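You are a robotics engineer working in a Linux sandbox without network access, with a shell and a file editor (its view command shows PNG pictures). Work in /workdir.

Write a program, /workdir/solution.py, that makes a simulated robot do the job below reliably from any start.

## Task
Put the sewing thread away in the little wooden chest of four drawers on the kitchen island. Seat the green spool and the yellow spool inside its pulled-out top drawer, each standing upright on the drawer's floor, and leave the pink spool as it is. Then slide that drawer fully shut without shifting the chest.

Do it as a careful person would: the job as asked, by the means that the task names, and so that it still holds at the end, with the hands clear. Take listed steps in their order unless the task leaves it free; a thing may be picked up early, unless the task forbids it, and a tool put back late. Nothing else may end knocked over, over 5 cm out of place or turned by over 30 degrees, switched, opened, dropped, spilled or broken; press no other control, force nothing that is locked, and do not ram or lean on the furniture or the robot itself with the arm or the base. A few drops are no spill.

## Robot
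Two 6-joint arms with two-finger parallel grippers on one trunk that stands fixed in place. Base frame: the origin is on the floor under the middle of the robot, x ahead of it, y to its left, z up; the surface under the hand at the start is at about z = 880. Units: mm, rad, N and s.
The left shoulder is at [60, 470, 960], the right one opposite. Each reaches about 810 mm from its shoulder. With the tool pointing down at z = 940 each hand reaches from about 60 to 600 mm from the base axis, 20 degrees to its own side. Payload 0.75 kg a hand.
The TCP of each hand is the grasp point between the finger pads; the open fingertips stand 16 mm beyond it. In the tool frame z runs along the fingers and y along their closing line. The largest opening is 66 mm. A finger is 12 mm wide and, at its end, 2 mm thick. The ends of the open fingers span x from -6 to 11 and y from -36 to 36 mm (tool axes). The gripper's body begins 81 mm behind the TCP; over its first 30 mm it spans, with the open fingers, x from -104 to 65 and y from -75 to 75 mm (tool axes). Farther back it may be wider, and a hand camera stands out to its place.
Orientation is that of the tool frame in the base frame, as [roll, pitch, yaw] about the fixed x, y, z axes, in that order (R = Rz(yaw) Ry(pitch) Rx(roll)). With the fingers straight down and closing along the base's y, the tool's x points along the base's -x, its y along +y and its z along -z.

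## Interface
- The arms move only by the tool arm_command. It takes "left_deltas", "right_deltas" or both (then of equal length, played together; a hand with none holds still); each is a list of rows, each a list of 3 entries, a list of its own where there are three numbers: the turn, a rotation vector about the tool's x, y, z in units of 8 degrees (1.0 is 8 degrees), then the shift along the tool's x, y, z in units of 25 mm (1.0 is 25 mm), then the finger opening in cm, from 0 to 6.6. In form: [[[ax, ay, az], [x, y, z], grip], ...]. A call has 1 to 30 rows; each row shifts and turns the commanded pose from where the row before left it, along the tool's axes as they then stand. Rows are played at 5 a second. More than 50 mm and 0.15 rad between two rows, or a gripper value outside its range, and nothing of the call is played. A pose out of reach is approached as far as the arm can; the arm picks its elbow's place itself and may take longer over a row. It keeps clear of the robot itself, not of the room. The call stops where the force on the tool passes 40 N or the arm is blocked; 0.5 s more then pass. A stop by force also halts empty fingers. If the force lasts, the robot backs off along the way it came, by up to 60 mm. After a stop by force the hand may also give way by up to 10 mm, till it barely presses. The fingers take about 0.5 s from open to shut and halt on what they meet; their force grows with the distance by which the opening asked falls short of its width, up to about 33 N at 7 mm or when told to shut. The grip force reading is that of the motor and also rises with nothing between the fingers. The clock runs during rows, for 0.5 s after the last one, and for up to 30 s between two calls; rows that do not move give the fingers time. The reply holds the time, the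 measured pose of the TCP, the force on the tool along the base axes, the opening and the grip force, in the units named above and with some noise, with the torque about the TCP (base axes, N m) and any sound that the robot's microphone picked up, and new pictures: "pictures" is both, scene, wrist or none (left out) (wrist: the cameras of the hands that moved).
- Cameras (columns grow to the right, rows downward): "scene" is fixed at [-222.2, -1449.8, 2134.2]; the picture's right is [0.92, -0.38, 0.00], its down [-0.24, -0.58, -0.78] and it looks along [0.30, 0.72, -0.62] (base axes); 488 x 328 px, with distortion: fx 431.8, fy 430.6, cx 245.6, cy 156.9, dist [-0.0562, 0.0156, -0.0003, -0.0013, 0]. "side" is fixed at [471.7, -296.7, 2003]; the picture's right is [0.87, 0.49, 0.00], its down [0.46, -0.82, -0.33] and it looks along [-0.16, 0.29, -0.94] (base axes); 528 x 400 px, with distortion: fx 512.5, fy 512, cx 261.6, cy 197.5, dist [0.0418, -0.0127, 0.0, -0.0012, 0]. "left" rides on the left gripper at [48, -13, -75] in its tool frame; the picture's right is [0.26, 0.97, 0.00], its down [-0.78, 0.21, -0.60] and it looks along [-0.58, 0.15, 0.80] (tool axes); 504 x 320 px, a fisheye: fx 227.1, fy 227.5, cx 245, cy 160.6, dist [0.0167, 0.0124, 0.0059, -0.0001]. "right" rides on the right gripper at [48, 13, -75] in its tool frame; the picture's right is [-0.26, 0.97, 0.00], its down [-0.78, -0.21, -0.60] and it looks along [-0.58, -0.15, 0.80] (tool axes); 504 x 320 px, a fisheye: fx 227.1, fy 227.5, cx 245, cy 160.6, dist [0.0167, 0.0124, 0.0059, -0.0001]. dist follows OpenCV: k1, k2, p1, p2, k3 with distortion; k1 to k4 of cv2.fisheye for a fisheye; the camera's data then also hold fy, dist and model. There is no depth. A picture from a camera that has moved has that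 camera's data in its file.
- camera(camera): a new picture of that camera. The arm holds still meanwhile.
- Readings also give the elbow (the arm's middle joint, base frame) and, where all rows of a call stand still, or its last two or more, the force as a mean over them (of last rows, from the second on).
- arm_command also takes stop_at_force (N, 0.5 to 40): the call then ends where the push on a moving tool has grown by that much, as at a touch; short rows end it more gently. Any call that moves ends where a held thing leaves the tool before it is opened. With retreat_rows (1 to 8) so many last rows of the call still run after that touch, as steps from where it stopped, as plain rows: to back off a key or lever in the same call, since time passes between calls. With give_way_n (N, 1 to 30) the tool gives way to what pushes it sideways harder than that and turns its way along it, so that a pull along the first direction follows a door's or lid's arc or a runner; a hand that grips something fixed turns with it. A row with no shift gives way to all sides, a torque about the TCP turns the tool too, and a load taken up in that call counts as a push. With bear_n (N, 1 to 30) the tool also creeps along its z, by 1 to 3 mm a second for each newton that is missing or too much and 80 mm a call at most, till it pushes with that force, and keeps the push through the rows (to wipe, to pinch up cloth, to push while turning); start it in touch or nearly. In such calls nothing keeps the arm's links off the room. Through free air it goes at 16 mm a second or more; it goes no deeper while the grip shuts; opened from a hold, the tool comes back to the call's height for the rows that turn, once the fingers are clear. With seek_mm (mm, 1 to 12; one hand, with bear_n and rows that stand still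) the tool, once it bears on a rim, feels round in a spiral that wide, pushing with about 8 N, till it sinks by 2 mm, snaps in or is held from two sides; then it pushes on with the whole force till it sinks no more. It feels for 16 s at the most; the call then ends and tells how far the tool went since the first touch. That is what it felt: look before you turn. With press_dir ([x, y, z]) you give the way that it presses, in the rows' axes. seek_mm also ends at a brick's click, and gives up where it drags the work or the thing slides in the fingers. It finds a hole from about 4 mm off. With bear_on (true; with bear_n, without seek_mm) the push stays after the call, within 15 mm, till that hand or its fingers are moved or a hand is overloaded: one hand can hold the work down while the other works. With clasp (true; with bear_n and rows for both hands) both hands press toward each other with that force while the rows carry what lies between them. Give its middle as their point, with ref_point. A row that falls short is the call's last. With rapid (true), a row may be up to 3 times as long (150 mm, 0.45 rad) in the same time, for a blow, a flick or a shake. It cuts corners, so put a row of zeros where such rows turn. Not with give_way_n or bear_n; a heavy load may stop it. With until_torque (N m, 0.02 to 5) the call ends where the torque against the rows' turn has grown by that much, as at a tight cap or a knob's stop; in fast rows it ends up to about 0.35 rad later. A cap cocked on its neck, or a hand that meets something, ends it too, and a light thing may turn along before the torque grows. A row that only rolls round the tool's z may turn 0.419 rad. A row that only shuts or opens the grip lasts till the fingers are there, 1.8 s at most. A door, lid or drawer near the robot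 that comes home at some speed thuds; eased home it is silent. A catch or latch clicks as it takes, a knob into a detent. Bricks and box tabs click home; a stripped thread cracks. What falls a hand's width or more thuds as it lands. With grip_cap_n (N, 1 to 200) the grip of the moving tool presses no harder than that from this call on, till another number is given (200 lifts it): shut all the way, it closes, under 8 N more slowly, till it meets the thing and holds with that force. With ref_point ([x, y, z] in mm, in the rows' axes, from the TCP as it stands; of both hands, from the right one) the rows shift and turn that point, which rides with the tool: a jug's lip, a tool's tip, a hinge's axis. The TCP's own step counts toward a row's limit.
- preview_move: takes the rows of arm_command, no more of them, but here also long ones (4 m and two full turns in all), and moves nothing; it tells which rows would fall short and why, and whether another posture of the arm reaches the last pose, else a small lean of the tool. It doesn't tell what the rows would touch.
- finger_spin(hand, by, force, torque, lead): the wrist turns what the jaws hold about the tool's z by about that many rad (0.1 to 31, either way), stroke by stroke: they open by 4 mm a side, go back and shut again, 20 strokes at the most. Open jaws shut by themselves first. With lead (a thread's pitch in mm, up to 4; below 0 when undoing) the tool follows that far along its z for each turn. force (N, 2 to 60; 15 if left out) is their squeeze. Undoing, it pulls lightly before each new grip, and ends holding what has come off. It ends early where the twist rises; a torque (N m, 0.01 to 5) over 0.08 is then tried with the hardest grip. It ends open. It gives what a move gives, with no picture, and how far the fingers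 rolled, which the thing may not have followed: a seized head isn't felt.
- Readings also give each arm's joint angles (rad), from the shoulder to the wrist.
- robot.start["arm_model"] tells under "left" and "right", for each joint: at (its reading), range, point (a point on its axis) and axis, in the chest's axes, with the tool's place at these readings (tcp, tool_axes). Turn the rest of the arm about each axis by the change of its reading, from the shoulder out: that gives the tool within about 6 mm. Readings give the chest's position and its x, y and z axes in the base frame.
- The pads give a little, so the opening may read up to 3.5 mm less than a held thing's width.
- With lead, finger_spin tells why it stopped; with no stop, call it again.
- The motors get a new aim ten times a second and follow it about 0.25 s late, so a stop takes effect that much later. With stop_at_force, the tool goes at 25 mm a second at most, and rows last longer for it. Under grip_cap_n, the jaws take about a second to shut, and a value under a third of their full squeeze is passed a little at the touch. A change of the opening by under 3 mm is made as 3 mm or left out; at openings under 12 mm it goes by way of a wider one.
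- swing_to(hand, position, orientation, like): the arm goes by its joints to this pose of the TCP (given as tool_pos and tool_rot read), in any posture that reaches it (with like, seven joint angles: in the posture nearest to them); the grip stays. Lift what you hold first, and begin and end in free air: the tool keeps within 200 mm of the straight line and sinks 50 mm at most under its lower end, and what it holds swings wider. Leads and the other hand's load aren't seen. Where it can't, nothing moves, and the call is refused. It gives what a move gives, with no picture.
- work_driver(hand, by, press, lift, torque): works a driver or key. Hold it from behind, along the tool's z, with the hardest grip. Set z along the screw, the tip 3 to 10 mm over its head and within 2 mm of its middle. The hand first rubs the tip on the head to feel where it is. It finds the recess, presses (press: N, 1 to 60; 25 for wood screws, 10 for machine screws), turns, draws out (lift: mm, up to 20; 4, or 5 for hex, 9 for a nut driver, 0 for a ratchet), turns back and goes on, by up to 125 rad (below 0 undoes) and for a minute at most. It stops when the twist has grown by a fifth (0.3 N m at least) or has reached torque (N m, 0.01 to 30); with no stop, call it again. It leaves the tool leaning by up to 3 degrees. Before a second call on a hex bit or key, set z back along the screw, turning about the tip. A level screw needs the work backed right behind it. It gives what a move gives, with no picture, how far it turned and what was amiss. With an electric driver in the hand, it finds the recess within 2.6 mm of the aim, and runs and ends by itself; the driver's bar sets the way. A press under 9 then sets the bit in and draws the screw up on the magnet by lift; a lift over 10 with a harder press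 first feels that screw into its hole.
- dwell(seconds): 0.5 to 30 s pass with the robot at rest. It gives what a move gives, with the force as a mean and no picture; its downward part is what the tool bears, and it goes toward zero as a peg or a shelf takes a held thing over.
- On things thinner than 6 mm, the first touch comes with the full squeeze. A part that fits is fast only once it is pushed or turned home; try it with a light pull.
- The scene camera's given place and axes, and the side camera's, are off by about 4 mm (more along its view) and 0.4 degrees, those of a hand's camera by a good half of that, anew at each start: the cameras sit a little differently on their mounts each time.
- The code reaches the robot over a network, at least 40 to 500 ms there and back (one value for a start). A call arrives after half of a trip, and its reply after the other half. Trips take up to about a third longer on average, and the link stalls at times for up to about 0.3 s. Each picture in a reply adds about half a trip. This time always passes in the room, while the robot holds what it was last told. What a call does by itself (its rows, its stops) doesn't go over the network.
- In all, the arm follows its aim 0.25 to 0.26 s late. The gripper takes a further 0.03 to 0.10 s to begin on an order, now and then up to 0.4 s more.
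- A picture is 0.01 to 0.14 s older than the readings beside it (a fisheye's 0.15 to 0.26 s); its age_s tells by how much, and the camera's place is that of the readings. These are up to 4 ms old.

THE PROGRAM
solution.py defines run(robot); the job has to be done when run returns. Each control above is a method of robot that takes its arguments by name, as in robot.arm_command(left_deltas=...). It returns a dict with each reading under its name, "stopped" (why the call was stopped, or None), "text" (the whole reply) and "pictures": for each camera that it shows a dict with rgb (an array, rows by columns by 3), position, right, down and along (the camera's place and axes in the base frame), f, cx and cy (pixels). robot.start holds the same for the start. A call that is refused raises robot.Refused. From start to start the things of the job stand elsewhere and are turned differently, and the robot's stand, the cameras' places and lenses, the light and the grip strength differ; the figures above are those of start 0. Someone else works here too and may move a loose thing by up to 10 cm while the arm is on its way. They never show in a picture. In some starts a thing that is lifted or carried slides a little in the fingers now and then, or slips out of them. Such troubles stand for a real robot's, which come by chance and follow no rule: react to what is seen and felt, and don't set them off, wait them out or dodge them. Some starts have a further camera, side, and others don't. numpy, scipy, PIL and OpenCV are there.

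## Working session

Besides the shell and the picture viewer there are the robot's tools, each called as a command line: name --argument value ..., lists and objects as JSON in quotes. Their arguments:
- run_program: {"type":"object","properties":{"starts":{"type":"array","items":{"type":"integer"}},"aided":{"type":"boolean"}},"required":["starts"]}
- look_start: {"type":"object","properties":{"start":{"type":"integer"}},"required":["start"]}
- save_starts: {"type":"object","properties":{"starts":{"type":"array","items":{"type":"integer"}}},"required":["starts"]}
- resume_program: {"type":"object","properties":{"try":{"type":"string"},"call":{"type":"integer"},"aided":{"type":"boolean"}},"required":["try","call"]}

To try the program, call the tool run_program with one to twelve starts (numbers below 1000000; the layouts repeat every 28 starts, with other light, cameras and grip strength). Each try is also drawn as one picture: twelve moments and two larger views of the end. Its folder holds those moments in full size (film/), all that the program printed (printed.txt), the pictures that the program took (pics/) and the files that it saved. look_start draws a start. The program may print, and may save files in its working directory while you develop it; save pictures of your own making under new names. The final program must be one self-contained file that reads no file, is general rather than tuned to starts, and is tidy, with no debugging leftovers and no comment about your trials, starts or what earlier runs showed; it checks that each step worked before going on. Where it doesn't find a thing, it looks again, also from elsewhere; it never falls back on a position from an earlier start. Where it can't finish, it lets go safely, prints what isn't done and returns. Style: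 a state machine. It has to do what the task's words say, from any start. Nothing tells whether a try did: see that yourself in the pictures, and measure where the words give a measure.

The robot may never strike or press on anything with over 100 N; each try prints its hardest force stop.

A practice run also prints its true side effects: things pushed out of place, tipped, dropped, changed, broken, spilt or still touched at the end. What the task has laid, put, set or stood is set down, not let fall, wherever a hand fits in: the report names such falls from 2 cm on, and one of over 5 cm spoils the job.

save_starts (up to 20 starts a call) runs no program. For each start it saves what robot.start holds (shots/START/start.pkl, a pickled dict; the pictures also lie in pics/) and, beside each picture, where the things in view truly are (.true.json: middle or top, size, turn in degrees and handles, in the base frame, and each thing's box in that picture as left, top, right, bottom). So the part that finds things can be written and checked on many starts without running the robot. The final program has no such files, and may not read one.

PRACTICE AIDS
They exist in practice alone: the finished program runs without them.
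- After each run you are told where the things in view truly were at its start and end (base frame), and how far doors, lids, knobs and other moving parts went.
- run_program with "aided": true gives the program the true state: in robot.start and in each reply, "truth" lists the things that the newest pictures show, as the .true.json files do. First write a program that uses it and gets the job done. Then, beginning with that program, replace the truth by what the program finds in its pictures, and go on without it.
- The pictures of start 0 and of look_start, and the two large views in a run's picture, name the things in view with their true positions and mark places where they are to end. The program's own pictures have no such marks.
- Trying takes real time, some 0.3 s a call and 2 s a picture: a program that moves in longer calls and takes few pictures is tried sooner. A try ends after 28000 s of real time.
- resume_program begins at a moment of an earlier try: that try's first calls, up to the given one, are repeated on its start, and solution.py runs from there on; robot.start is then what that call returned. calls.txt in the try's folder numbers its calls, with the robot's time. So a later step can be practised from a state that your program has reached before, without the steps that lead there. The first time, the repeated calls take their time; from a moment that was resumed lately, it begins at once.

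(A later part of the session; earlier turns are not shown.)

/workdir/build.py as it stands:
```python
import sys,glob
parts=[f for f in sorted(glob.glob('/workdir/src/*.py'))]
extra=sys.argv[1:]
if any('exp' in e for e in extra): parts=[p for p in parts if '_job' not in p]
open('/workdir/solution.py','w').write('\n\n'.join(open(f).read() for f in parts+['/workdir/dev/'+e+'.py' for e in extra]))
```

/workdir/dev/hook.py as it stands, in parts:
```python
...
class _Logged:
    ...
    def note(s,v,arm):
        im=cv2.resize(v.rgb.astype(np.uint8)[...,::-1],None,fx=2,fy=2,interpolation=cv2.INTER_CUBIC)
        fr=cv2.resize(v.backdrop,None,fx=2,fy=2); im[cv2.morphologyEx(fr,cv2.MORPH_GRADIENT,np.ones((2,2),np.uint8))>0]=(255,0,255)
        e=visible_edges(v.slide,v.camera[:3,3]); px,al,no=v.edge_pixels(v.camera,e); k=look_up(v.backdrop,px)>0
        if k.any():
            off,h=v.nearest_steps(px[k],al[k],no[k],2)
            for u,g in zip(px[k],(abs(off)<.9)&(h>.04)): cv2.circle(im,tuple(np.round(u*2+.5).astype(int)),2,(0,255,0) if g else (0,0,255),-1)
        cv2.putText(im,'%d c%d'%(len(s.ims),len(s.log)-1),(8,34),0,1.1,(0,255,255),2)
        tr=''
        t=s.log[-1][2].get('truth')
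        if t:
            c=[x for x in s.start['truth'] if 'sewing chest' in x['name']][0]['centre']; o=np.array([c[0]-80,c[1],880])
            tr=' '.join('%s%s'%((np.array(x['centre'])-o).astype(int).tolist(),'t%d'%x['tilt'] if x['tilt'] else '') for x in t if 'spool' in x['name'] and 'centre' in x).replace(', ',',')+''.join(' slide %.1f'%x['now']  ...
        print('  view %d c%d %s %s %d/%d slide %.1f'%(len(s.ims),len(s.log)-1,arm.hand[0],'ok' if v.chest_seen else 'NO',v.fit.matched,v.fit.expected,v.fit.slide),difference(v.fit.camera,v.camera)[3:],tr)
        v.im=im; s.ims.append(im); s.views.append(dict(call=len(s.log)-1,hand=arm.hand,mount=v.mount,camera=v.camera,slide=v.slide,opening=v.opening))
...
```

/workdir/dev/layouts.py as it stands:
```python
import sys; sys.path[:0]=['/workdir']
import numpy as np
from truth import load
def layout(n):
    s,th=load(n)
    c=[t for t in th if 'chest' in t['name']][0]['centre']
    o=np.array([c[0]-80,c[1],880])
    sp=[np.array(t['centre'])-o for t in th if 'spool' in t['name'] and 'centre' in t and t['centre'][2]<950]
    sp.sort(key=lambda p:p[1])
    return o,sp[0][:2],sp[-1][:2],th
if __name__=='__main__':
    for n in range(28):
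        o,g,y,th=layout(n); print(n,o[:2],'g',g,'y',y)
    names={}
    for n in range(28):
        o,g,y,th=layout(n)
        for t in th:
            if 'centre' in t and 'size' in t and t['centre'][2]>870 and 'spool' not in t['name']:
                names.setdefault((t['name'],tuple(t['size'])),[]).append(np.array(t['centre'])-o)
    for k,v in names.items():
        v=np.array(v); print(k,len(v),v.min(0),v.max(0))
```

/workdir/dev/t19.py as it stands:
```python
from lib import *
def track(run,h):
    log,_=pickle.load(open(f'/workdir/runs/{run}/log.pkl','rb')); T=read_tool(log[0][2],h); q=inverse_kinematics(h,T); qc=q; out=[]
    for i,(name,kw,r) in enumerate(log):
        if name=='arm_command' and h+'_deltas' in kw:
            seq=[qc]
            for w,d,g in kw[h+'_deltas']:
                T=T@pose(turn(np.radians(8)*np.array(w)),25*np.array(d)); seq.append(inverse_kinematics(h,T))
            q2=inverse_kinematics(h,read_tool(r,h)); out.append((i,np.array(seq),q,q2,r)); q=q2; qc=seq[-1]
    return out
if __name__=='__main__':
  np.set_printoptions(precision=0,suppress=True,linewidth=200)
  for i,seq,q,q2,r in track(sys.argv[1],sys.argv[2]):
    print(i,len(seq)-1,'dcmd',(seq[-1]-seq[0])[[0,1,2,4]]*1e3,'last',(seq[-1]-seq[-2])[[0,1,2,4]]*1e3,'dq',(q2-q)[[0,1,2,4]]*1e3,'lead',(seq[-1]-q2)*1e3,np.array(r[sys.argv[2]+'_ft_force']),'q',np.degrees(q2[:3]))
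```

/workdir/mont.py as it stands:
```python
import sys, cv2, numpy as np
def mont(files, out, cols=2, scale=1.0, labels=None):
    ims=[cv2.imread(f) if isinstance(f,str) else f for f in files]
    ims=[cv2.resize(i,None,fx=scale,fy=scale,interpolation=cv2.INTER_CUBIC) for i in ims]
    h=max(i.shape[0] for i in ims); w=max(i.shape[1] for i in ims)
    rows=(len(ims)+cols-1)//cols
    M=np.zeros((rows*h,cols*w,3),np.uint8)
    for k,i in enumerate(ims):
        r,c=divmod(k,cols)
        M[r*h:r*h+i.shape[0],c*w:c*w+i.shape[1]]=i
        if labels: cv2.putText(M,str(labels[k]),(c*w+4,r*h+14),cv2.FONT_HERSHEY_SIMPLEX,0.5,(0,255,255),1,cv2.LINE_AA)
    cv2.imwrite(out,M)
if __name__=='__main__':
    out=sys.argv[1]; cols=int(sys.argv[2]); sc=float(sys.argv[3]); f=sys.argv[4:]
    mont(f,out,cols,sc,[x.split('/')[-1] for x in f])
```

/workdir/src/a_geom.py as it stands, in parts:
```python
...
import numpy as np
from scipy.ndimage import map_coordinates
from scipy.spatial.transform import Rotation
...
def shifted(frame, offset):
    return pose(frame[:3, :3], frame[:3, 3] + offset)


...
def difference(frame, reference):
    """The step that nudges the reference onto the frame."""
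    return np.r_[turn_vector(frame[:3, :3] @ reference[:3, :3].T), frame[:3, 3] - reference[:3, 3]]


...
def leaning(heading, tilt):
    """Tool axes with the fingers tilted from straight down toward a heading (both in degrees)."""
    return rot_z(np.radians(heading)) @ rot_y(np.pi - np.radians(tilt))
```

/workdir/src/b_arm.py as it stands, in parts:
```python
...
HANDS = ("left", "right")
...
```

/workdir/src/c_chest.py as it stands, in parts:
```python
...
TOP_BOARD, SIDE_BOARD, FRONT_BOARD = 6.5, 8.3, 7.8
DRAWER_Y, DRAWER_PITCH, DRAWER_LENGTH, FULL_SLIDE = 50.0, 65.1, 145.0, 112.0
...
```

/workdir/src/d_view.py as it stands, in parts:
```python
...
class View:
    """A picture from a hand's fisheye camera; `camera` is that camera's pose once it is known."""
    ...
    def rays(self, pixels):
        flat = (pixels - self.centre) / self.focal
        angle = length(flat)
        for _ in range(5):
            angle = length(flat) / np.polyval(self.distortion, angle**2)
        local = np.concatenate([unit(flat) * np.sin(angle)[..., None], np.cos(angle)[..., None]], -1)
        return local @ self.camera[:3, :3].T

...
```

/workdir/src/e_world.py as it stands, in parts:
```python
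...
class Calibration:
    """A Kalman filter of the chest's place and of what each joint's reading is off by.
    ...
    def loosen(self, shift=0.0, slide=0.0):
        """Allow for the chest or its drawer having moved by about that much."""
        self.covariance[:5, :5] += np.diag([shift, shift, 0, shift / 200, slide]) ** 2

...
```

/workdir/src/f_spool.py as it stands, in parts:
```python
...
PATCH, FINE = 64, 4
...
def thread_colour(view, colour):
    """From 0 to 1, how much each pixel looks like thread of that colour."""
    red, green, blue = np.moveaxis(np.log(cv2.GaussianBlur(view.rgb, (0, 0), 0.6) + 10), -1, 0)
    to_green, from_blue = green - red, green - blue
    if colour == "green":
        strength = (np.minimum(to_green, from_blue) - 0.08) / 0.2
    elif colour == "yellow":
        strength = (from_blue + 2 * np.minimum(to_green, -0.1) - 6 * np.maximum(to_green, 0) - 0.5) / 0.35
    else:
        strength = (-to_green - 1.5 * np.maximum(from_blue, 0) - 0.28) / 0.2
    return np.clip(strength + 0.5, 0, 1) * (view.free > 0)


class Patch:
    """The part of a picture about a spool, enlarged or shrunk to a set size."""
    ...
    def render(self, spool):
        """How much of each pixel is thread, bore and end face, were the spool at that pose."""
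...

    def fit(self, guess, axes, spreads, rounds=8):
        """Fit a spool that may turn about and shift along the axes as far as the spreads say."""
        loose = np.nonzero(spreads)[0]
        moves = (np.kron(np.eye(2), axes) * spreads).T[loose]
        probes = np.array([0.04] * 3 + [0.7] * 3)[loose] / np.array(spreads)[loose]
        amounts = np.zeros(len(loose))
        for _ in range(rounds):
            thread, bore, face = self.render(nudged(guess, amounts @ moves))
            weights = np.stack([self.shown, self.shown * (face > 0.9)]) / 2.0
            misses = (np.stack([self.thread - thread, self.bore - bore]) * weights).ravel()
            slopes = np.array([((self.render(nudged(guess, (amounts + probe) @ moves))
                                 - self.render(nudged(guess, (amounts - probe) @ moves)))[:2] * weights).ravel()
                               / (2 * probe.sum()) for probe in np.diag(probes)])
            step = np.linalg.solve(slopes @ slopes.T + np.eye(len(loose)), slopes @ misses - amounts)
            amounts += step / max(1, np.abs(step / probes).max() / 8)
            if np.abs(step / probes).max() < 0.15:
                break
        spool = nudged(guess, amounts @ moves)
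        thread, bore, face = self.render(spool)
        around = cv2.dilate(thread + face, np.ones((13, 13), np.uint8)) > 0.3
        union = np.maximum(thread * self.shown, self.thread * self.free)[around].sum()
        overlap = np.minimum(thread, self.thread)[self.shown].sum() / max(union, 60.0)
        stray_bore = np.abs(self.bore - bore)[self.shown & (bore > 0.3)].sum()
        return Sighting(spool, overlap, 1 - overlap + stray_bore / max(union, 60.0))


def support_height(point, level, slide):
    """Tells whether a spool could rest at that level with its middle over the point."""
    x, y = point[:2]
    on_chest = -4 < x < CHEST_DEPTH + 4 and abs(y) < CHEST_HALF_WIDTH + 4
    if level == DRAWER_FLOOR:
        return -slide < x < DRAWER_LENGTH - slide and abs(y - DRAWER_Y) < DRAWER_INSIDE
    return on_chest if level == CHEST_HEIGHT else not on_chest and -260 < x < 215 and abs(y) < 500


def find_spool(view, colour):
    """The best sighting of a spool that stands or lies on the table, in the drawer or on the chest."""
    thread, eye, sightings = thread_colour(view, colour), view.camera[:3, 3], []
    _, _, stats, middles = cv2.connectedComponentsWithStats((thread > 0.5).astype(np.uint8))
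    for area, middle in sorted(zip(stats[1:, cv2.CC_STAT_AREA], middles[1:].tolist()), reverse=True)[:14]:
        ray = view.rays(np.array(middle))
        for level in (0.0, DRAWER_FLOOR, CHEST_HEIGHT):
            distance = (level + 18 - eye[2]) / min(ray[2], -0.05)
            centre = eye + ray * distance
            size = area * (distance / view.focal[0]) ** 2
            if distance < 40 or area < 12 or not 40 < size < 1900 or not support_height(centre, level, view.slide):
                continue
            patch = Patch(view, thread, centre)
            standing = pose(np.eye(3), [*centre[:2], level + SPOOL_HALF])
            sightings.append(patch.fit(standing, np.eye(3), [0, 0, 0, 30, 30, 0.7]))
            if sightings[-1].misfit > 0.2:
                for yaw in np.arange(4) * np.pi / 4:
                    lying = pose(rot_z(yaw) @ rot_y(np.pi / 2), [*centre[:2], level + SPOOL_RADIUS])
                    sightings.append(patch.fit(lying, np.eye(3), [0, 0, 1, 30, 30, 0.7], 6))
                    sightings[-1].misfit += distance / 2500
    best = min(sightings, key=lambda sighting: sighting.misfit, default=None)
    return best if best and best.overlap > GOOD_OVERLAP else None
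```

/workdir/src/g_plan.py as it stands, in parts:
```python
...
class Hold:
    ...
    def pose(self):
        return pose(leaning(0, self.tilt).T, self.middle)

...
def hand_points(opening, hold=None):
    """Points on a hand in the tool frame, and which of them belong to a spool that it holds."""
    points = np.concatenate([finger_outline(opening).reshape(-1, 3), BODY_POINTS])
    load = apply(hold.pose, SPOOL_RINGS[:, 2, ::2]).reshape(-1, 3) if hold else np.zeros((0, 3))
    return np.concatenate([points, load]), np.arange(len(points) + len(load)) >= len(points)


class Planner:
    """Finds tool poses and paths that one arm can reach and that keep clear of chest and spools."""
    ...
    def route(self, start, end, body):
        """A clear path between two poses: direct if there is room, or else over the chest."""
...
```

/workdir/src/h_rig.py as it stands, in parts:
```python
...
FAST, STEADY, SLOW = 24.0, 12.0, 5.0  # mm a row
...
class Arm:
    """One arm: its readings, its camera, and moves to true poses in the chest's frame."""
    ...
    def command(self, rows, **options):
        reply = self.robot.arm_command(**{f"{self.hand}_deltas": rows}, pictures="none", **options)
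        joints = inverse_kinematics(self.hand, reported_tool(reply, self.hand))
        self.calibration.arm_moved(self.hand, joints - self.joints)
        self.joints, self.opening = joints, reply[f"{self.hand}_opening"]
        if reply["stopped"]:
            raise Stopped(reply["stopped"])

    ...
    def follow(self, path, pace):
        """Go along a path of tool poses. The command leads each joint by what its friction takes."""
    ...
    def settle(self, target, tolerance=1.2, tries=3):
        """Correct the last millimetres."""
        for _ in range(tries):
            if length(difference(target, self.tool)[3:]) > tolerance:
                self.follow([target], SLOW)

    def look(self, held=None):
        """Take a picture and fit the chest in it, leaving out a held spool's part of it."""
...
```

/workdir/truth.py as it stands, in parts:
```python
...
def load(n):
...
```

```bash
cd /workdir/dev && cat > t20.py <<'EOF'
from t19 import *
np.set_printoptions(precision=0,suppress=True,linewidth=200)
log,_=pickle.load(open('/workdir/runs/007_start11/log.pkl','rb'))
tr=track('007_start11','right')
groups=[];g=[]
for i,seq,q,q2,r in tr:
    if len(seq)>2:
        if g: groups.append(g)
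        g=[]; print('big',i,'dcmd',(seq[-1]-seq[0])*1e3,'lead',(seq[-1]-q2)*1e3,'q',np.degrees(q2)); continue
    g.append((i,seq,q,q2))
groups.append(g)
for g in groups:
    L=np.array([s[-1]-q2 for i,s,q,q2 in g])*1e3; D=np.array([q2-q for i,s,q,q2 in g])*1e3
    print('posture',np.degrees(g[0][3]))
    for j in range(6):
        up=L[D[:,j]>3,j]; dn=L[D[:,j]<-3,j]
        print('  j',j,'up',np.percentile(up,[20,50,80]) if len(up) else '-',len(up),'dn',np.percentile(dn,[20,50,80]) if len(dn) else '-',len(dn))
# dwell creep
for i,(n,kw,r) in enumerate(log):
    if n=='dwell': print(i,kw,np.round(np.array(r['right_tool_pos'])-log[i-1][2]['right_tool_pos'],1).tolist(),end='; ')
print(log[5][2]['text'])
EOF
python3 t20.py
```

```text
big 2 dcmd [-302. -508.  817.  -86. -669. -793.] lead [  4.  -9.  -2. -14.  -1.   5.] q [ 42. -16. 115.  -4.  61.  14.]
big 93 dcmd [ 325.  517. -722.   24.   55. -133.] lead [  3.  13. -17.  -3.   3.  -2.] q [61. 13. 74. -3. 64.  7.]
big 184 dcmd [ -21.  153. -260.   60.   82. -116.] lead [ -2.  12. -11.   1.   2.  -8.] q [60. 22. 59. -0. 69.  0.]
posture [ 42. -16. 116.  -5.  60.  14.]
  j 0 up [ 8.  9. 10.] 14 dn [1. 2. 3.] 12
  j 1 up [14. 15. 15.] 7 dn [-11. -11.  -7.] 4
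  j 2 up [2. 4. 5.] 22 dn [-13. -12. -11.] 22
  j 3 up [-11. -10.  -9.] 7 dn [-13. -13. -11.] 5
  j 4 up [4. 4. 5.] 14 dn [-4. -4. -3.] 14
  j 5 up [ 6.  9. 10.] 18 dn [2. 3. 5.] 17
posture [61. 13. 75. -4. 64.  7.]
  j 0 up [3. 3. 4.] 13 dn [-4. -4. -3.] 11
  j 1 up [11. 12. 13.] 6 dn [-24. -24. -24.] 1
  j 2 up [1. 5. 8.] 27 dn [-16. -13.  -9.] 25
  j 3 up [3. 3. 4.] 4 dn [0. 1. 1.] 4
  j 4 up [3. 6. 7.] 19 dn [-6. -3. -1.] 17
  j 5 up [-3. -3. -2.] 14 dn [-8. -7. -6.] 11
posture [60. 22. 59. -0. 69.  0.]
  j 0 up [4. 4. 5.] 10 dn [-4. -4. -2.] 9
  j 1 up [ 7.  8. 10.] 11 dn [-30. -29. -28.] 5
  j 2 up [ 6. 10. 14.] 26 dn [-9. -8. -4.] 28
  j 3 up [2. 2. 2.] 1 dn [-1. -1. -0.] 4
  j 4 up [-2. -0.  2.] 21 dn [-11.  -9.  -6.] 24
  j 5 up [-0.  1.  2.] 11 dn [-7. -5. -4.] 12
3 {'seconds': 0.5} [0.3, -1.3, -0.9]; 4 {'seconds': 2} [-0.2, -0.3, -0.2]; 5 {'seconds': 5} [-0.3, -0.4, 0.2]; 34 {'seconds': 3} [-0.1, -0.2, -0.5]; 63 {'seconds': 3} [-0.6, -0.1, -0.2]; 92 {'seconds': 3} [0.0, -0.3, -0.4]; 94 {'seconds': 0.5} [-0.1, 0.5, -0.1]; 95 {'seconds': 2} [0.0, 0.5, 0.5]; 96 {'seconds': 5} [-0.2, 0.5, 0.3]; 125 {'seconds': 3} [0.1, -0.5, -1.2]; 154 {'seconds': 3} [-0.4, -0.3, -0.5]; 183 {'seconds': 3} [0.3, -0.4, -0.1]; 185 {'seconds': 0.5} [0.4, 0.4, 0.2]; 186 {'seconds': 2} [0.4, -0.5, 0.2]; 187 {'seconds': 5} [0.5, 0.5, 0.1]; 216 {'seconds': 3} [0.2, -0.3, -0.7]; 245 {'seconds': 3} [-0.6, -0.7, -0.8]; 274 {'seconds': 3} [0.3, -0.2, 0.9]; time: 14.2
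left_tool_pos: [258.7, 342.3, 1130.4]
left_tool_rot: [-3.137, 0.181, 2.798]
left_ft_force: [4.4, -4.0, 3.6]
left_mean force: [5.11, -4.58, 4.6]
left_ft_torque: [0.06, 0.14, 0.06]
left_opening: 66.0
left_finger_force: 0.0
left_joint angles: [0.607, -0.492, 0.0, 1.813, -0.042, 1.644, 0.255]
left_elbow: [-14.0, 521.1, 1251.8]
right_tool_pos: [318.3, -253.0, 1027.3]
right_tool_rot: [3.14, 0.346, -2.619]
right_ft_force: [5.3, 4.4, 1.3]
right_mean force: [6.86, 6.23, 1.85]
right_ft_torque: [-0.08, 0.2, -0.02]
right_opening: 66.0
right_finger_force: 0.2
right_joint angles: [0.74, -0.278, 0.0, 2.014, -0.08, 1.068, 0.244]
right_elbow: [42.1, -486.9, 1264.9]
chest position: [0.0, 0.0, 959.9]
chest axes: [[1.0, 0.0, 0.0], [0.0, 1.0, 0.0], [0.0, 0.0, 1.0]]
```

```bash
cd /workdir && ls runs/006_start11 | head -40 && python3 mont.py v/m.png 2 0.75 runs/006_start11/fit05.jpg runs/006_start11/fit08.jpg runs/006_start11/fit10.jpg runs/006_start11/fit11.jpg; cat runs/006_start11/printed.txt | cut -c1-200 | head -70; cat dev/t14.py dev/t18.py
```

```text
calls.txt
film
film.png
fit00.jpg
fit01.jpg
fit02.jpg
fit03.jpg
fit04.jpg
fit05.jpg
fit06.jpg
fit07.jpg
fit08.jpg
fit09.jpg
fit10.jpg
fit11.jpg
log.pkl
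pics
printed.txt
solution.py
go right [ 0.3  0.3 -0.2] [-1.4  0.4  0.9]
go left [0.5 0.3 0.4] [-0.5  0.3 -3. ]
  view 0 c3 l ok 306/374 slide 112.1 [-1.4  0.1 -0.7] [-89,-281,21] [-33,235,21] [1,58,101]
yellow [-33.6 234.3  21.5] [0. 0. 1.] 0.77344847
  view 1 c4 r ok 188/278 slide 111.7 [ 1.4  1.3 -0.6] [-89,-281,21] [-33,235,21] [1,58,101]
green [ -89.  -280.1   21.5] [0. 0. 1.] 0.7456255
go left [-0.7 -0.5 -0.7] [0.6 0.3 1.3]
go right [-0.  -0.1 -0.1] [-0.3 -3.7 -0.3]
  view 2 c7 r ok 323/479 slide 111.7 [ 1.4 -0.1  0.3] [-89,-281,21] [-33,235,21] [1,58,101]
green Plan(hand='right', hold=Hold(tilt=20, middle=array([ 7.3,  0. , 18.3])), take=Place(heading=30, centre=array([ -88.1, -280.6,   21.5]), lying=np.False_, room=np.float64(12.0), worth=np.float64(1
go right [0.2 0.1 0.6] [2.4 5.8 0.4]
  view 3 c9 r ok 70/79 slide 111.7 [-1.9 -1.  -0.6] [-89,-281,21] [-33,235,21] [1,58,101]
standoff [ -88.9 -280.8   21.5] 0.9085535 0.10688259
down right [ 0.3 -0.1 -0.2] [ 1.3 -2.2 -0.2]
settled right [ 0.1 -0.  -0.1] [-0.9  0.6  0.4]
  view 4 c14 r ok 44/53 slide 111.7 [ 0.  -0.2 -0.3] [-89,-281,21] [-33,235,21] [1,58,101]
at grasp [ -89.2 -281.5   21.4] 0.9237136 0.08154903
opening 24.8
  view 5 c16 r NO 0/0 slide 111.7 [0. 0. 0.] [-90,-279,22] [-33,235,21] [1,58,101]
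Place(heading=60, centre=array([-48.7,  53.9, 101. ]), lying=False, room=np.float64(11.282549604557001), worth=np.float64(11.252587946443708))
go right [-0.5 -0.3  0.3] [-1.7  3.1 -0.7]
opening 24.8
  view 6 c19 r ok 140/214 slide 111.5 [0.  0.5 0.1] [-56,58,153]t4 [-33,235,21] [1,58,101]
in hand [ 0.8 -0.1 -0.6] -2.2432719726985866 0.9321448 0.0743949
top right [-0.6  0.3 -0. ] [ 1.7 -0.  -7.9]
mid right [ 1.  -0.8 -0.1] [-0.5 -1.6 11.8]
  view 7 c24 r ok 119/253 slide 111.8 [0.6 0.  0.3] [-50,53,133]t2 [-33,235,21] [1,58,101]
placed right [ 0.2 -0.2  0. ] [-0.1  1.   0.6]
  view 8 c26 r ok 104/220 slide 111.9 [ 0.9 -0.8  0.2] [-51,55,102] [-33,235,21] [1,58,101]
  view 9 c28 r ok 103/213 slide 112.4 [-1.8  1.2 -0.9] [-52,55,101] [-33,235,21] [1,58,101]
  view 10 c31 r ok 159/260 slide 112.6 [-1.7  0.3  0.2] [-52,55,101] [-33,235,21] [1,58,101]
after (array([-50.3,  55.9, 100.8]), array([0., 0., 1.]), np.float32(0.5840523), np.float32(0.43014622))
go right [ 2.3 -1.4  0. ] [-3.  -4.6  7.7]
yellow Plan(hand='left', hold=Hold(tilt=0, middle=array([ 3.5,  0. , 19. ])), take=Place(heading=-40, centre=array([-33.6, 234.3,  21.5]), lying=np.False_, room=np.float64(12.0), worth=np.float64(11.9
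go left [-0.1  0.2  0.2] [-0.4  1.1 -0.1]
  view 11 c34 l ok 46/46 slide 111.8 [ 0.3  0.6 -0.6] [-52,55,101] [-33,235,21] [1,58,101]
Traceback (most recent call last):
  File "solution.py", line 1009, in run
    try: _run(L)
         ~~~~^^^
  File "solution.py", line 947, in run
    go(arm,leg[-1]); v=see(arm); s=find_spool(v,col); print('standoff',s.pose[:3,3],s.overlap,s.misfit); robot.note_spool(v,s.pose); spools[col]=s.pose
                                                                       ^^^^^^
AttributeError: 'NoneType' object has no attribute 'pose'
from lib import *
V=loadviews(); E={'green':[],'yellow':[]}; t0=time.time()
for i,v in enumerate(V):
    for col in E:
        tr=[c for c in v.truth if (c[2]>60)==(col=='pink') and (col=='pink' or (c[1]>0)==(col=='yellow'))]
        s=find_spool(v,col)
        vis=False
        if tr:
            c=tr[0]; d=length(c-v.camera[:3,3]); vis=look_up(v.free_of(8),v.project(v.camera,c)) and cast_rays(chest_boxes(112),v.camera[:3,3],unit(c-v.camera[:3,3])[None])[0][0]>d
        if s is None:
            if vis and d<350: print(i,col,'missed',round(d))
        elif not tr: print(i,col,'ghost',s.pose[:3,3],round(s.overlap,2),round(s.misfit,2))
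        else:
            e=s.pose[:3,3]-c
            if length(e)>max(4,d/30) or abs(s.pose[2,2])<.9: print(i,col,'off',e,s.pose[:3,2],round(s.overlap,2),round(s.misfit,2),round(d))
            else: E[col].append([*e,s.overlap,s.misfit,d])
for k,e in E.items(): print(k,len(e)); print(np.percentile(e,[0,10,50,90,100],axis=0))
print((time.time()-t0)/len(V)/3)
from lib import *
from layouts import layout
up=lambda x,y,z=DRAWER_FLOOR:pose(np.eye(3),[x,y,z+SPOOL_HALF])
for n in map(int,sys.argv[1:]):
    o,g,y,_=layout(n); C=Calibration(); C.state[:2]=o[:2]; others=[up(1,58)]; line=f'{n:2d}'; t=time.time()
    for sp,rest,last in ((g,[up(*y,0)],False),(y,[],True)):
        p=plan_transfer(C,up(*sp,0),others+rest,last)
        if p is None: line+=' | NONE'; continue
        P=Planner(C,p.hand,others+rest); l=P.drawer_place(p.hold,last) if p.to_drawer else P.table_place(p.hold)
        body=hand_points(25,p.hold); a,b=p.hold.tool(p.take.heading,p.take.centre),p.hold.tool(l.heading,l.centre)
        path=P.route(a,b,body)
        line+=f' | {p.hand[0]} {"D" if p.to_drawer else "T"} t{p.hold.tilt:2d} h{p.take.heading:4d} r{p.take.room:4.1f} -> h{l.heading:4d} {l.centre[:2].round()} r{l.room:4.1f} path {P.room(path,body).min():4.1f}'
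        others.append(up(*l.centre[:2]))
    print(line,round(time.time()-t,1),flush=True)
```

View /workdir/v/m.png

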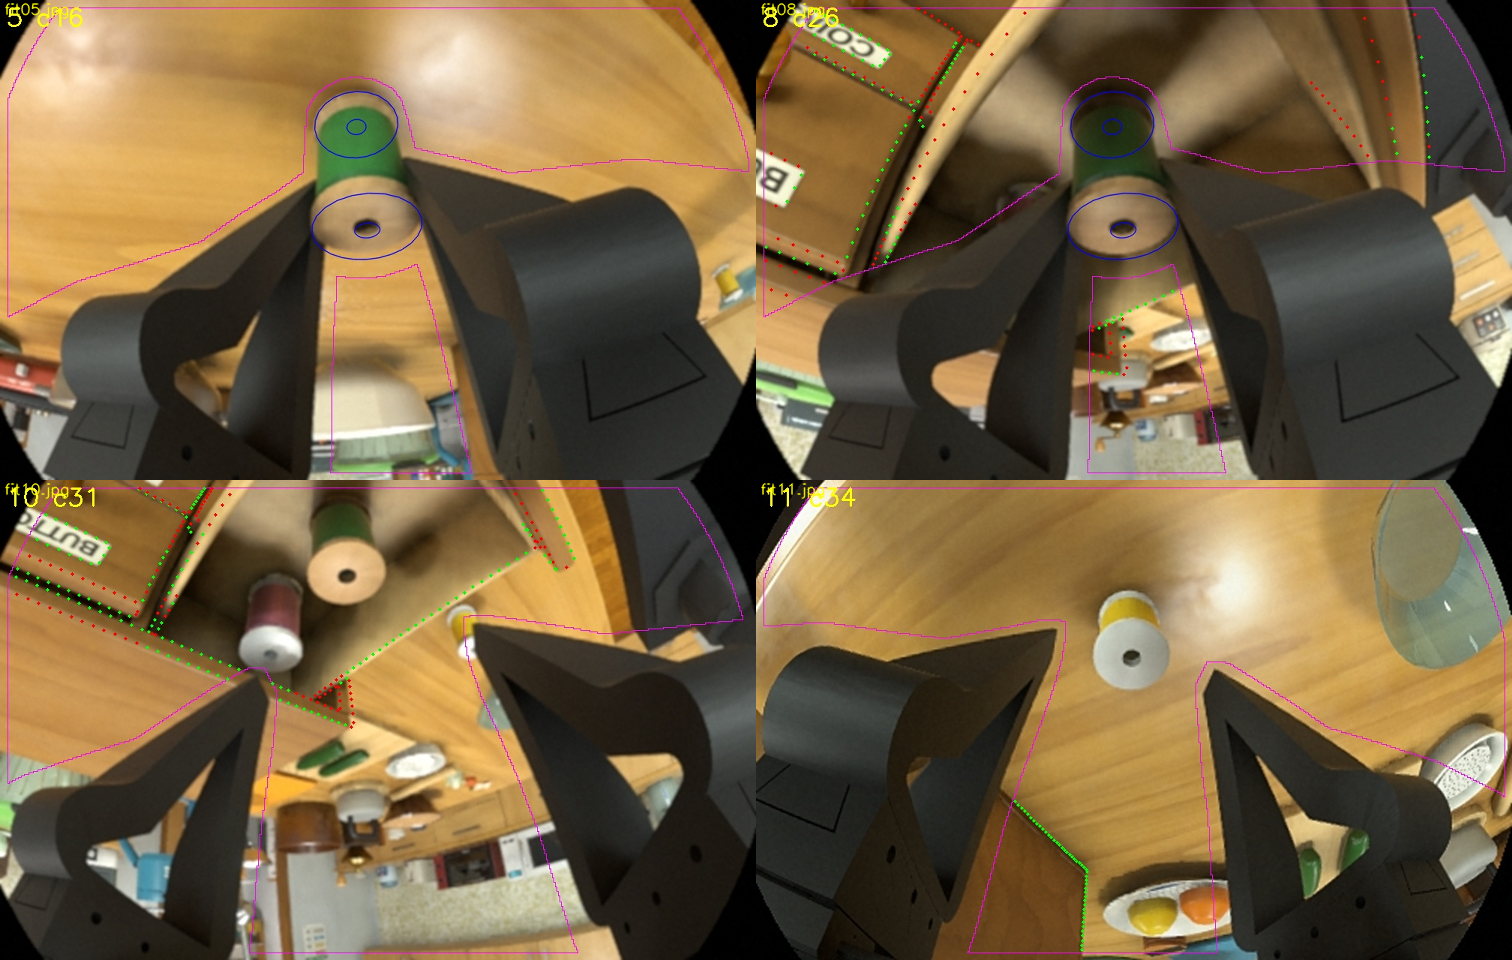

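```bash
cd /workdir/dev && cat >> lib.py <<'EOF'
def runviews(run):
    log,views=pickle.load(open(f'/workdir/runs/{run}/log.pkl','rb')); V=[]
    for d in views:
        v=View(log[d['call']][2]['pictures'][d['hand']],d['mount'],d['opening'],d.get('held')); v.camera,v.slide,v.hand,v.call=d['camera'],d['slide'],d['hand'],d['call']; v.reply=log[d['call']][2]; V.append(v)
    return V
EOF
cat > t21.py <<'EOF'
from lib import *
V=runviews('006_start11'); v=V[11]
th=thread_colour(v,'yellow'); n,lab,st,mid=cv2.connectedComponentsWithStats((th>.5).astype(np.uint8))
print(sorted(zip(st[1:,4].tolist(),mid[1:].round().tolist()),reverse=True)[:15])
L=np.log(cv2.GaussianBlur(v.rgb,(0,0),.6)+10)
for p in ((250,85),(245,82),(256,84),(200,60),(120,50),(380,110),(280,150)): r,g,b=L[p[1],p[0]]; print(p,v.rgb[p[1],p[0]],round(g-r,2),round(g-b,2),th[p[1],p[0]])
ims=[np.hstack([v.rgb[...,::-1],np.dstack([th*255]*3)]).astype(np.uint8)]
v=V[10]; ims.append(np.hstack([v.rgb[...,::-1],np.dstack([thread_colour(v,'yellow'),thread_colour(v,'green'),thread_colour(v,'pink')])*255]).astype(np.uint8))
L=np.log(cv2.GaussianBlur(v.rgb,(0,0),.6)+10)
for p in ((225,25),(228,32),(184,85),(180,80),(270,30),(150,50),(200,30),(231,50),(182,110)): r,g,b=L[p[1],p[0]]; print(p,v.rgb[p[1],p[0]],round(g-r,2),round(g-b,2))
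cv2.imwrite('../v/m.png',cv2.resize(np.vstack(ims),None,fx=1.4,fy=1.4))
EOF
python3 t21.py
```

```text
[(540, [264.0, 290.0]), (364, [247.0, 87.0]), (3, [246.0, 318.0])]
(250, 85) [171. 145.  27.] -0.16 1.45 1.0
(245, 82) [189. 162.  32.] -0.15 1.41 1.0
(256, 84) [150. 120.  23.] -0.21 1.37 1.0
(200, 60) [142. 107.  53.] -0.26 0.62 0.0
(120, 50) [151. 120.  64.] -0.21 0.56 0.0
(380, 110) [215. 172.  97.] -0.21 0.54 0.0
(280, 150) [194. 158.  93.] -0.2 0.48 0.0
(225, 25) [45. 58. 25.] 0.21 0.68
(228, 32) [46. 69. 29.] 0.34 0.71
(184, 85) [107.  58.  50.] -0.54 0.13
(180, 80) [82. 47. 38.] -0.49 0.16
(270, 30) [143. 118.  84.] -0.17 0.31
(150, 50) [58. 41. 18.] -0.28 0.61
(200, 30) [166. 146. 111.] -0.12 0.25
(231, 50) [240. 199. 145.] -0.18 0.3
(182, 110) [198. 199. 191.] 0.01 0.04
```

View /workdir/v/m.png

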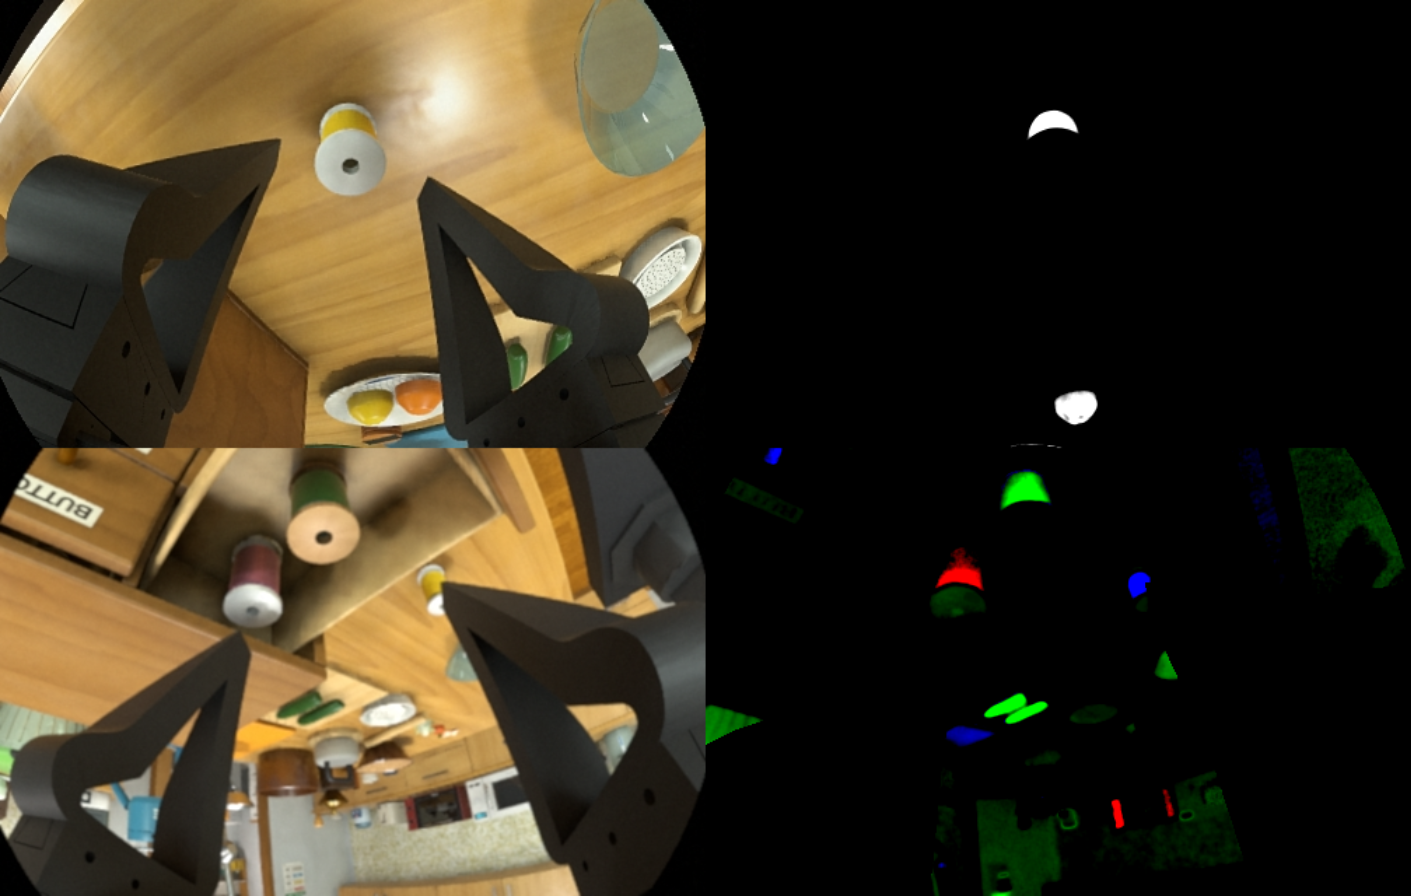

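```bash
cd /workdir/dev && cat > t21.py <<'EOF'
from lib import *
V=runviews('006_start11'); v=V[11]
th=thread_colour(v,'yellow'); eye=v.camera[:3,3]; ray=v.rays(np.array([247.,87])); print(eye,ray)
d=(18-eye[2])/ray[2]; c=eye+ray*d; print(c,d,364*(d/v.focal[0])**2)
pa=Patch(v,th,c)
for r in (1,2,4,8,16):
    s=pa.fit(pose(np.eye(3),[*c[:2],21.5]),np.eye(3),[0,0,0,30,30,.7],r); print(r,s.pose[:3,3],s.overlap,s.misfit)
s=pa.fit(pose(np.eye(3),[-33,235,21.5]),np.eye(3),[0,0,0,30,30,.7]); print(s.pose[:3,3],s.overlap,s.misfit)
EOF
python3 t21.py
```

```text
[-79.81 254.39 154.14] [ 0.28 -0.12 -0.95]
[-39.53 237.44  18.  ] 142.98974076126947 144.3035026580608
1 [-39.61 237.61  21.41] 0.01134941 1.1249326
2 [-39.71 237.75  21.42] 0.010042715 1.1305227
4 [-40.12 237.95  21.48] 0.0064527728 1.131958
8 [-41.37 238.36  21.44] 0.0019629765 1.132298
16 [-45.9  239.85  21.4 ] 1.7579616e-06 1.08232
[-30.45 234.32  21.48] 0.84653515 0.16929618
```

```bash
cd /workdir && python3 - <<'EOF'
import re
p='src/f_spool.py'; s=open(p).read()
s=s.replace('''        strength = (-to_green - 1.5 * np.maximum(from_blue, 0) - 0.28) / 0.2
''','''        strength = (-to_green - np.maximum(from_blue, 0) - 0.16) / 0.15
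''')
s=s.replace('''    def fit(self, guess, axes, spreads, rounds=8):''','''    def centred(self, spool):
        """The spool, slid sideways until the middle of its thread is the middle of the patch."""
        for _ in range(2):
            thread = self.render(spool)[0] * self.shown
            if thread.sum() > 10:
                middles = np.array([center_of_mass(thread)[::-1], [(PATCH - 1) / 2] * 2])
                rays = self.view.rays(self.corner + self.scale * middles)
                drawn, seen = rays / np.minimum(rays[:, 2:], -0.2) * (spool[2, 3] - self.view.camera[2, 3])
                spool = shifted(spool, (seen - drawn) * [1, 1, 0])
        return spool

    def fit(self, guess, axes, spreads, rounds=8):''')
s=s.replace("sightings.append(patch.fit(standing, np","sightings.append(patch.fit(patch.centred(standing), np")
s=s.replace("sightings.append(patch.fit(lying, np","sightings.append(patch.fit(patch.centred(lying), np")
s=s.replace("support_height","could_rest")
open(p,'w').write(s)
p='src/a_geom.py'; s=open(p).read()
s=s.replace("import map_coordinates","import center_of_mass, map_coordinates"); open(p,'w').write(s)
EOF
cd dev && sed -i "s/E={'green':\[\],'yellow':\[\]}/E={c:[] for c in sys.argv[1:]}/" t14.py && python3 t14.py green yellow pink | cut -c1-150; cat > t21.py <<'EOF'
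from lib import *
V=runviews('006_start11')
for i,v in enumerate(V):
    for c in ('green','yellow','pink'):
        s=find_spool(v,c)
        if s: print(i,c,s.pose[:3,3],s.pose[:3,2],round(s.overlap,2),round(s.misfit,2))
EOF
python3 t21.py
```

```text
0 yellow [-33.64 234.4   21.48] [0. 0. 1.] 0.77 0.24
0 pink [  2.07  57.02 100.96] [0. 0. 1.] 0.82 0.19
1 green [ -89.   -280.14   21.47] [0. 0. 1.] 0.74 0.27
2 green [ -88.12 -280.6    21.46] [0. 0. 1.] 0.77 0.24
2 pink [  0.73  55.45 101.01] [0. 0. 1.] 0.83 0.18
3 green [ -88.9  -280.81   21.46] [0. 0. 1.] 0.91 0.11
4 green [ -89.17 -281.45   21.39] [0. 0. 1.] 0.92 0.08
5 green [ -90.06 -279.6    21.43] [0. 0. 1.] 0.94 0.07
6 yellow [-31.42 236.82  21.47] [0. 0. 1.] 0.87 0.13
6 pink [  2.04  58.09 100.96] [0. 0. 1.] 0.89 0.13
7 green [-32.41  70.75  93.57] [ 0.92 -0.39  0.  ] 0.8 0.26
7 pink [  3.23  58.04 100.95] [0. 0. 1.] 0.91 0.09
8 green [-48.47  55.68 100.75] [0. 0. 1.] 0.77 0.24
9 green [-48.56  56.55 100.71] [0. 0. 1.] 0.76 0.25
10 green [-50.27  55.84 100.82] [0. 0. 1.] 0.59 0.43
10 yellow [-31.7  236.04  21.42] [0. 0. 1.] 0.78 0.22
10 pink [  2.41  58.57 100.9 ] [0. 0. 1.] 0.84 0.17
11 yellow [-30.46 234.36  21.49] [0. 0. 1.] 0.85 0.16Traceback (most recent call last):
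  File "/workdir/dev/t14.py", line 9, in <module>
    c=tr[0]; d=length(c-v.camera[:3,3]); vis=look_up(v.free_of(8),v.project(v.camera,c)) and cast_rays(chest_boxes(112),v.camera[:3,3],unit(c-v.camera[:3,3])[None])[0][0]>d
                                                     ^^^^^^^^^
AttributeError: 'View' object has no attribute 'free_of'
```

```bash
cd /workdir/dev && sed -i 's/v.free_of(8)/shrunk(v.free,8)/' t14.py && python3 t14.py green yellow pink | cut -c1-150; cat t12.py
```

```text
10 yellow off [5.93 1.79 0.5 ] [0. 0. 1.] 0.91 0.09 163
107 yellow off [5.96 4.25 0.5 ] [0. 0. 1.] 0.88 0.12 157
118 yellow off [-6.18 28.25  0.12] [0. 0. 1.] 0.67 0.33 597
120 yellow missed 343
133 yellow missed 331
green 82
[[ -3.71 -15.6    0.12   0.6    0.05 123.32]
 [ -0.15  -2.38   0.35   0.72   0.09 179.82]
 [  0.72  -0.32   0.46   0.83   0.18 340.08]
 [  1.88   0.56   0.49   0.92   0.28 456.24]
 [  3.09   7.3    0.58   0.95   0.41 581.86]]
yellow 73
[[ -2.39  -3.2    0.23   0.56   0.11 105.69]
 [ -1.24  -0.72   0.36   0.64   0.15 160.72]
 [ -0.3    0.42   0.43   0.78   0.23 314.01]
 [  0.8    1.93   0.47   0.85   0.37 373.67]
 [  4.79   4.9    0.52   0.89   0.44 510.05]]
pink 100
[[ -2.02  -2.84  -0.13   0.74   0.09 191.69]
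 [ -0.82  -1.51  -0.07   0.81   0.12 207.83]
 [  1.09  -0.47  -0.03   0.85   0.16 265.21]
 [  1.94   0.49   0.01   0.89   0.21 344.99]
 [  2.53   1.45   0.04   0.91   0.26 362.73]]
0.06934952404763964
from lib import *
out=[]; D=[]
for run in sys.argv[1:]:
    log=pickle.load(open(f'/workdir/runs/{run}/log.pkl','rb')); s=log[0][2]; M={}; q={}
    for h in HANDS:
        p=s['pictures'][h]; T=read_tool(s,h); M[h]=measure_mount(View(p,inverse(T)@campose(p),s[h+'_opening'])); q[h]=inverse_kinematics(h,T)
    C=Calibration(); c=[t for t in s['truth'] if 'chest' in t['name']][0]['centre']; o=np.array([c[0]-80,c[1],880]); n={'left':0,'right':0}
    for tag,kw,r in log:
        if 'left_tool_pos' in r: last=r
        if tag=='camera':
            h=kw['camera']; j=inverse_kinematics(h,read_tool(last,h)); C.arm_moved(h,j-q[h]); q[h]=j; n[h]+=1
            v=View(r['pictures'][h],M[h],last[h+'_opening']); before=C.tool(h,j); t=time.time(); ok=C.observe(v,h,j); d=difference(C.tool(h,j),before); e=difference(v.fit.camera@inverse(v.mount),C.tool(h,j))
            if n[h]>1: D.append([v.fit.matched/max(1,v.fit.expected),np.degrees(length(d[:3])),length(d[3:]),np.degrees(length(e[:3])),length(e[3:]),time.time()-t])
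            if not ok or (n[h]>1 and length(d[3:])>4): print(len(out),run,h[0],ok,v.fit.matched,v.fit.expected,np.degrees(d[:3]).round(1),d[3:].round(1),round(C.slide,1),round(time.time()-t,1))
            v.truth=[(np.array(t['centre'])-o) for t in r['truth'] if 'spool' in t['name']]; v.hand=h; v.run=run; out.append(v)
    print(C.state[:3]-o,C.state[3:5],np.degrees(C.state[5:11]),np.degrees(C.state[17:23]))
print(np.percentile(D,[0,10,50,90,100],axis=0))
pickle.dump([v.__dict__ for v in out],open('/workdir/v/views.pkl','wb'))
```

```bash
cd /workdir && cat > dev/exp3.py <<'EOF'
def run(robot):
    C=Calibration(); A={h:Arm(robot,C,h) for h in HANDS}; L,R=A['left'],A['right']
    C.state[:2]=450,0
    def go(arm,T,hold=None,pace=FAST):
        P=Planner(C,arm.hand,[]); arm.follow(P.route(arm.tool,T,hand_points(arm.opening,hold)),pace)
    def see(arm,held=None):
        v=arm.look(held); robot.note(v,arm); return v
    go(R,pose(leaning(30,10),[-170,-250,230])); go(L,pose(leaning(-25,8),[-150,110,260])); see(L)
    go(R,pose(leaning(65,20),[-100,-140,150])); see(R)
    L.grip=44; push=lambda slide:pose(leaning(0,45),np.array([-slide-FRONT_BOARD,DRAWER_Y,100])-leaning(0,45)@[0,0,16])
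    go(L,push(130)); see(L); L.settle(push(125))
    Rt=leaning(0,45); sl=125
    for d in (15,10,10,30,30,20,10,5,5,5,5,5):
        n=max(1,int(d/5)); C.loosen(0,30); L.command([[[0,0,0],(Rt.T@[d/n,0,0]/25).tolist(),4.4]]*n); sl-=d
        e=difference(L.tool,push(sl)); C.state[4]=min(112,max(0,sl-e[3])); print('push',sl,e[3:],robot.last['left_ft_force'],end=''); v=see(R)
    L.command([[[0,0,0],(Rt.T@[-8,0,0]/25).tolist(),4.4]]*6); see(R); see(L)
EOF
python3 build.py exp3 hook; sed -i "s/' '.join('%s%s'%((np.array(x\['centre'\])-o)/' '.join('%s%s'%((np.array(x['centre'])-o)/" dev/hook.py; python3 - <<'EOF'
import json
for t in json.load(open('/workdir/shots/11/pics/000_scene.true.json')) if __import__('os').path.exists('/workdir/shots/11/pics/000_scene.true.json') else []:
    if isinstance(t,dict) and ('chest' in t['name'] or 'drawer' in t['name']): print(t)
EOF
```

```text
(no output)
```

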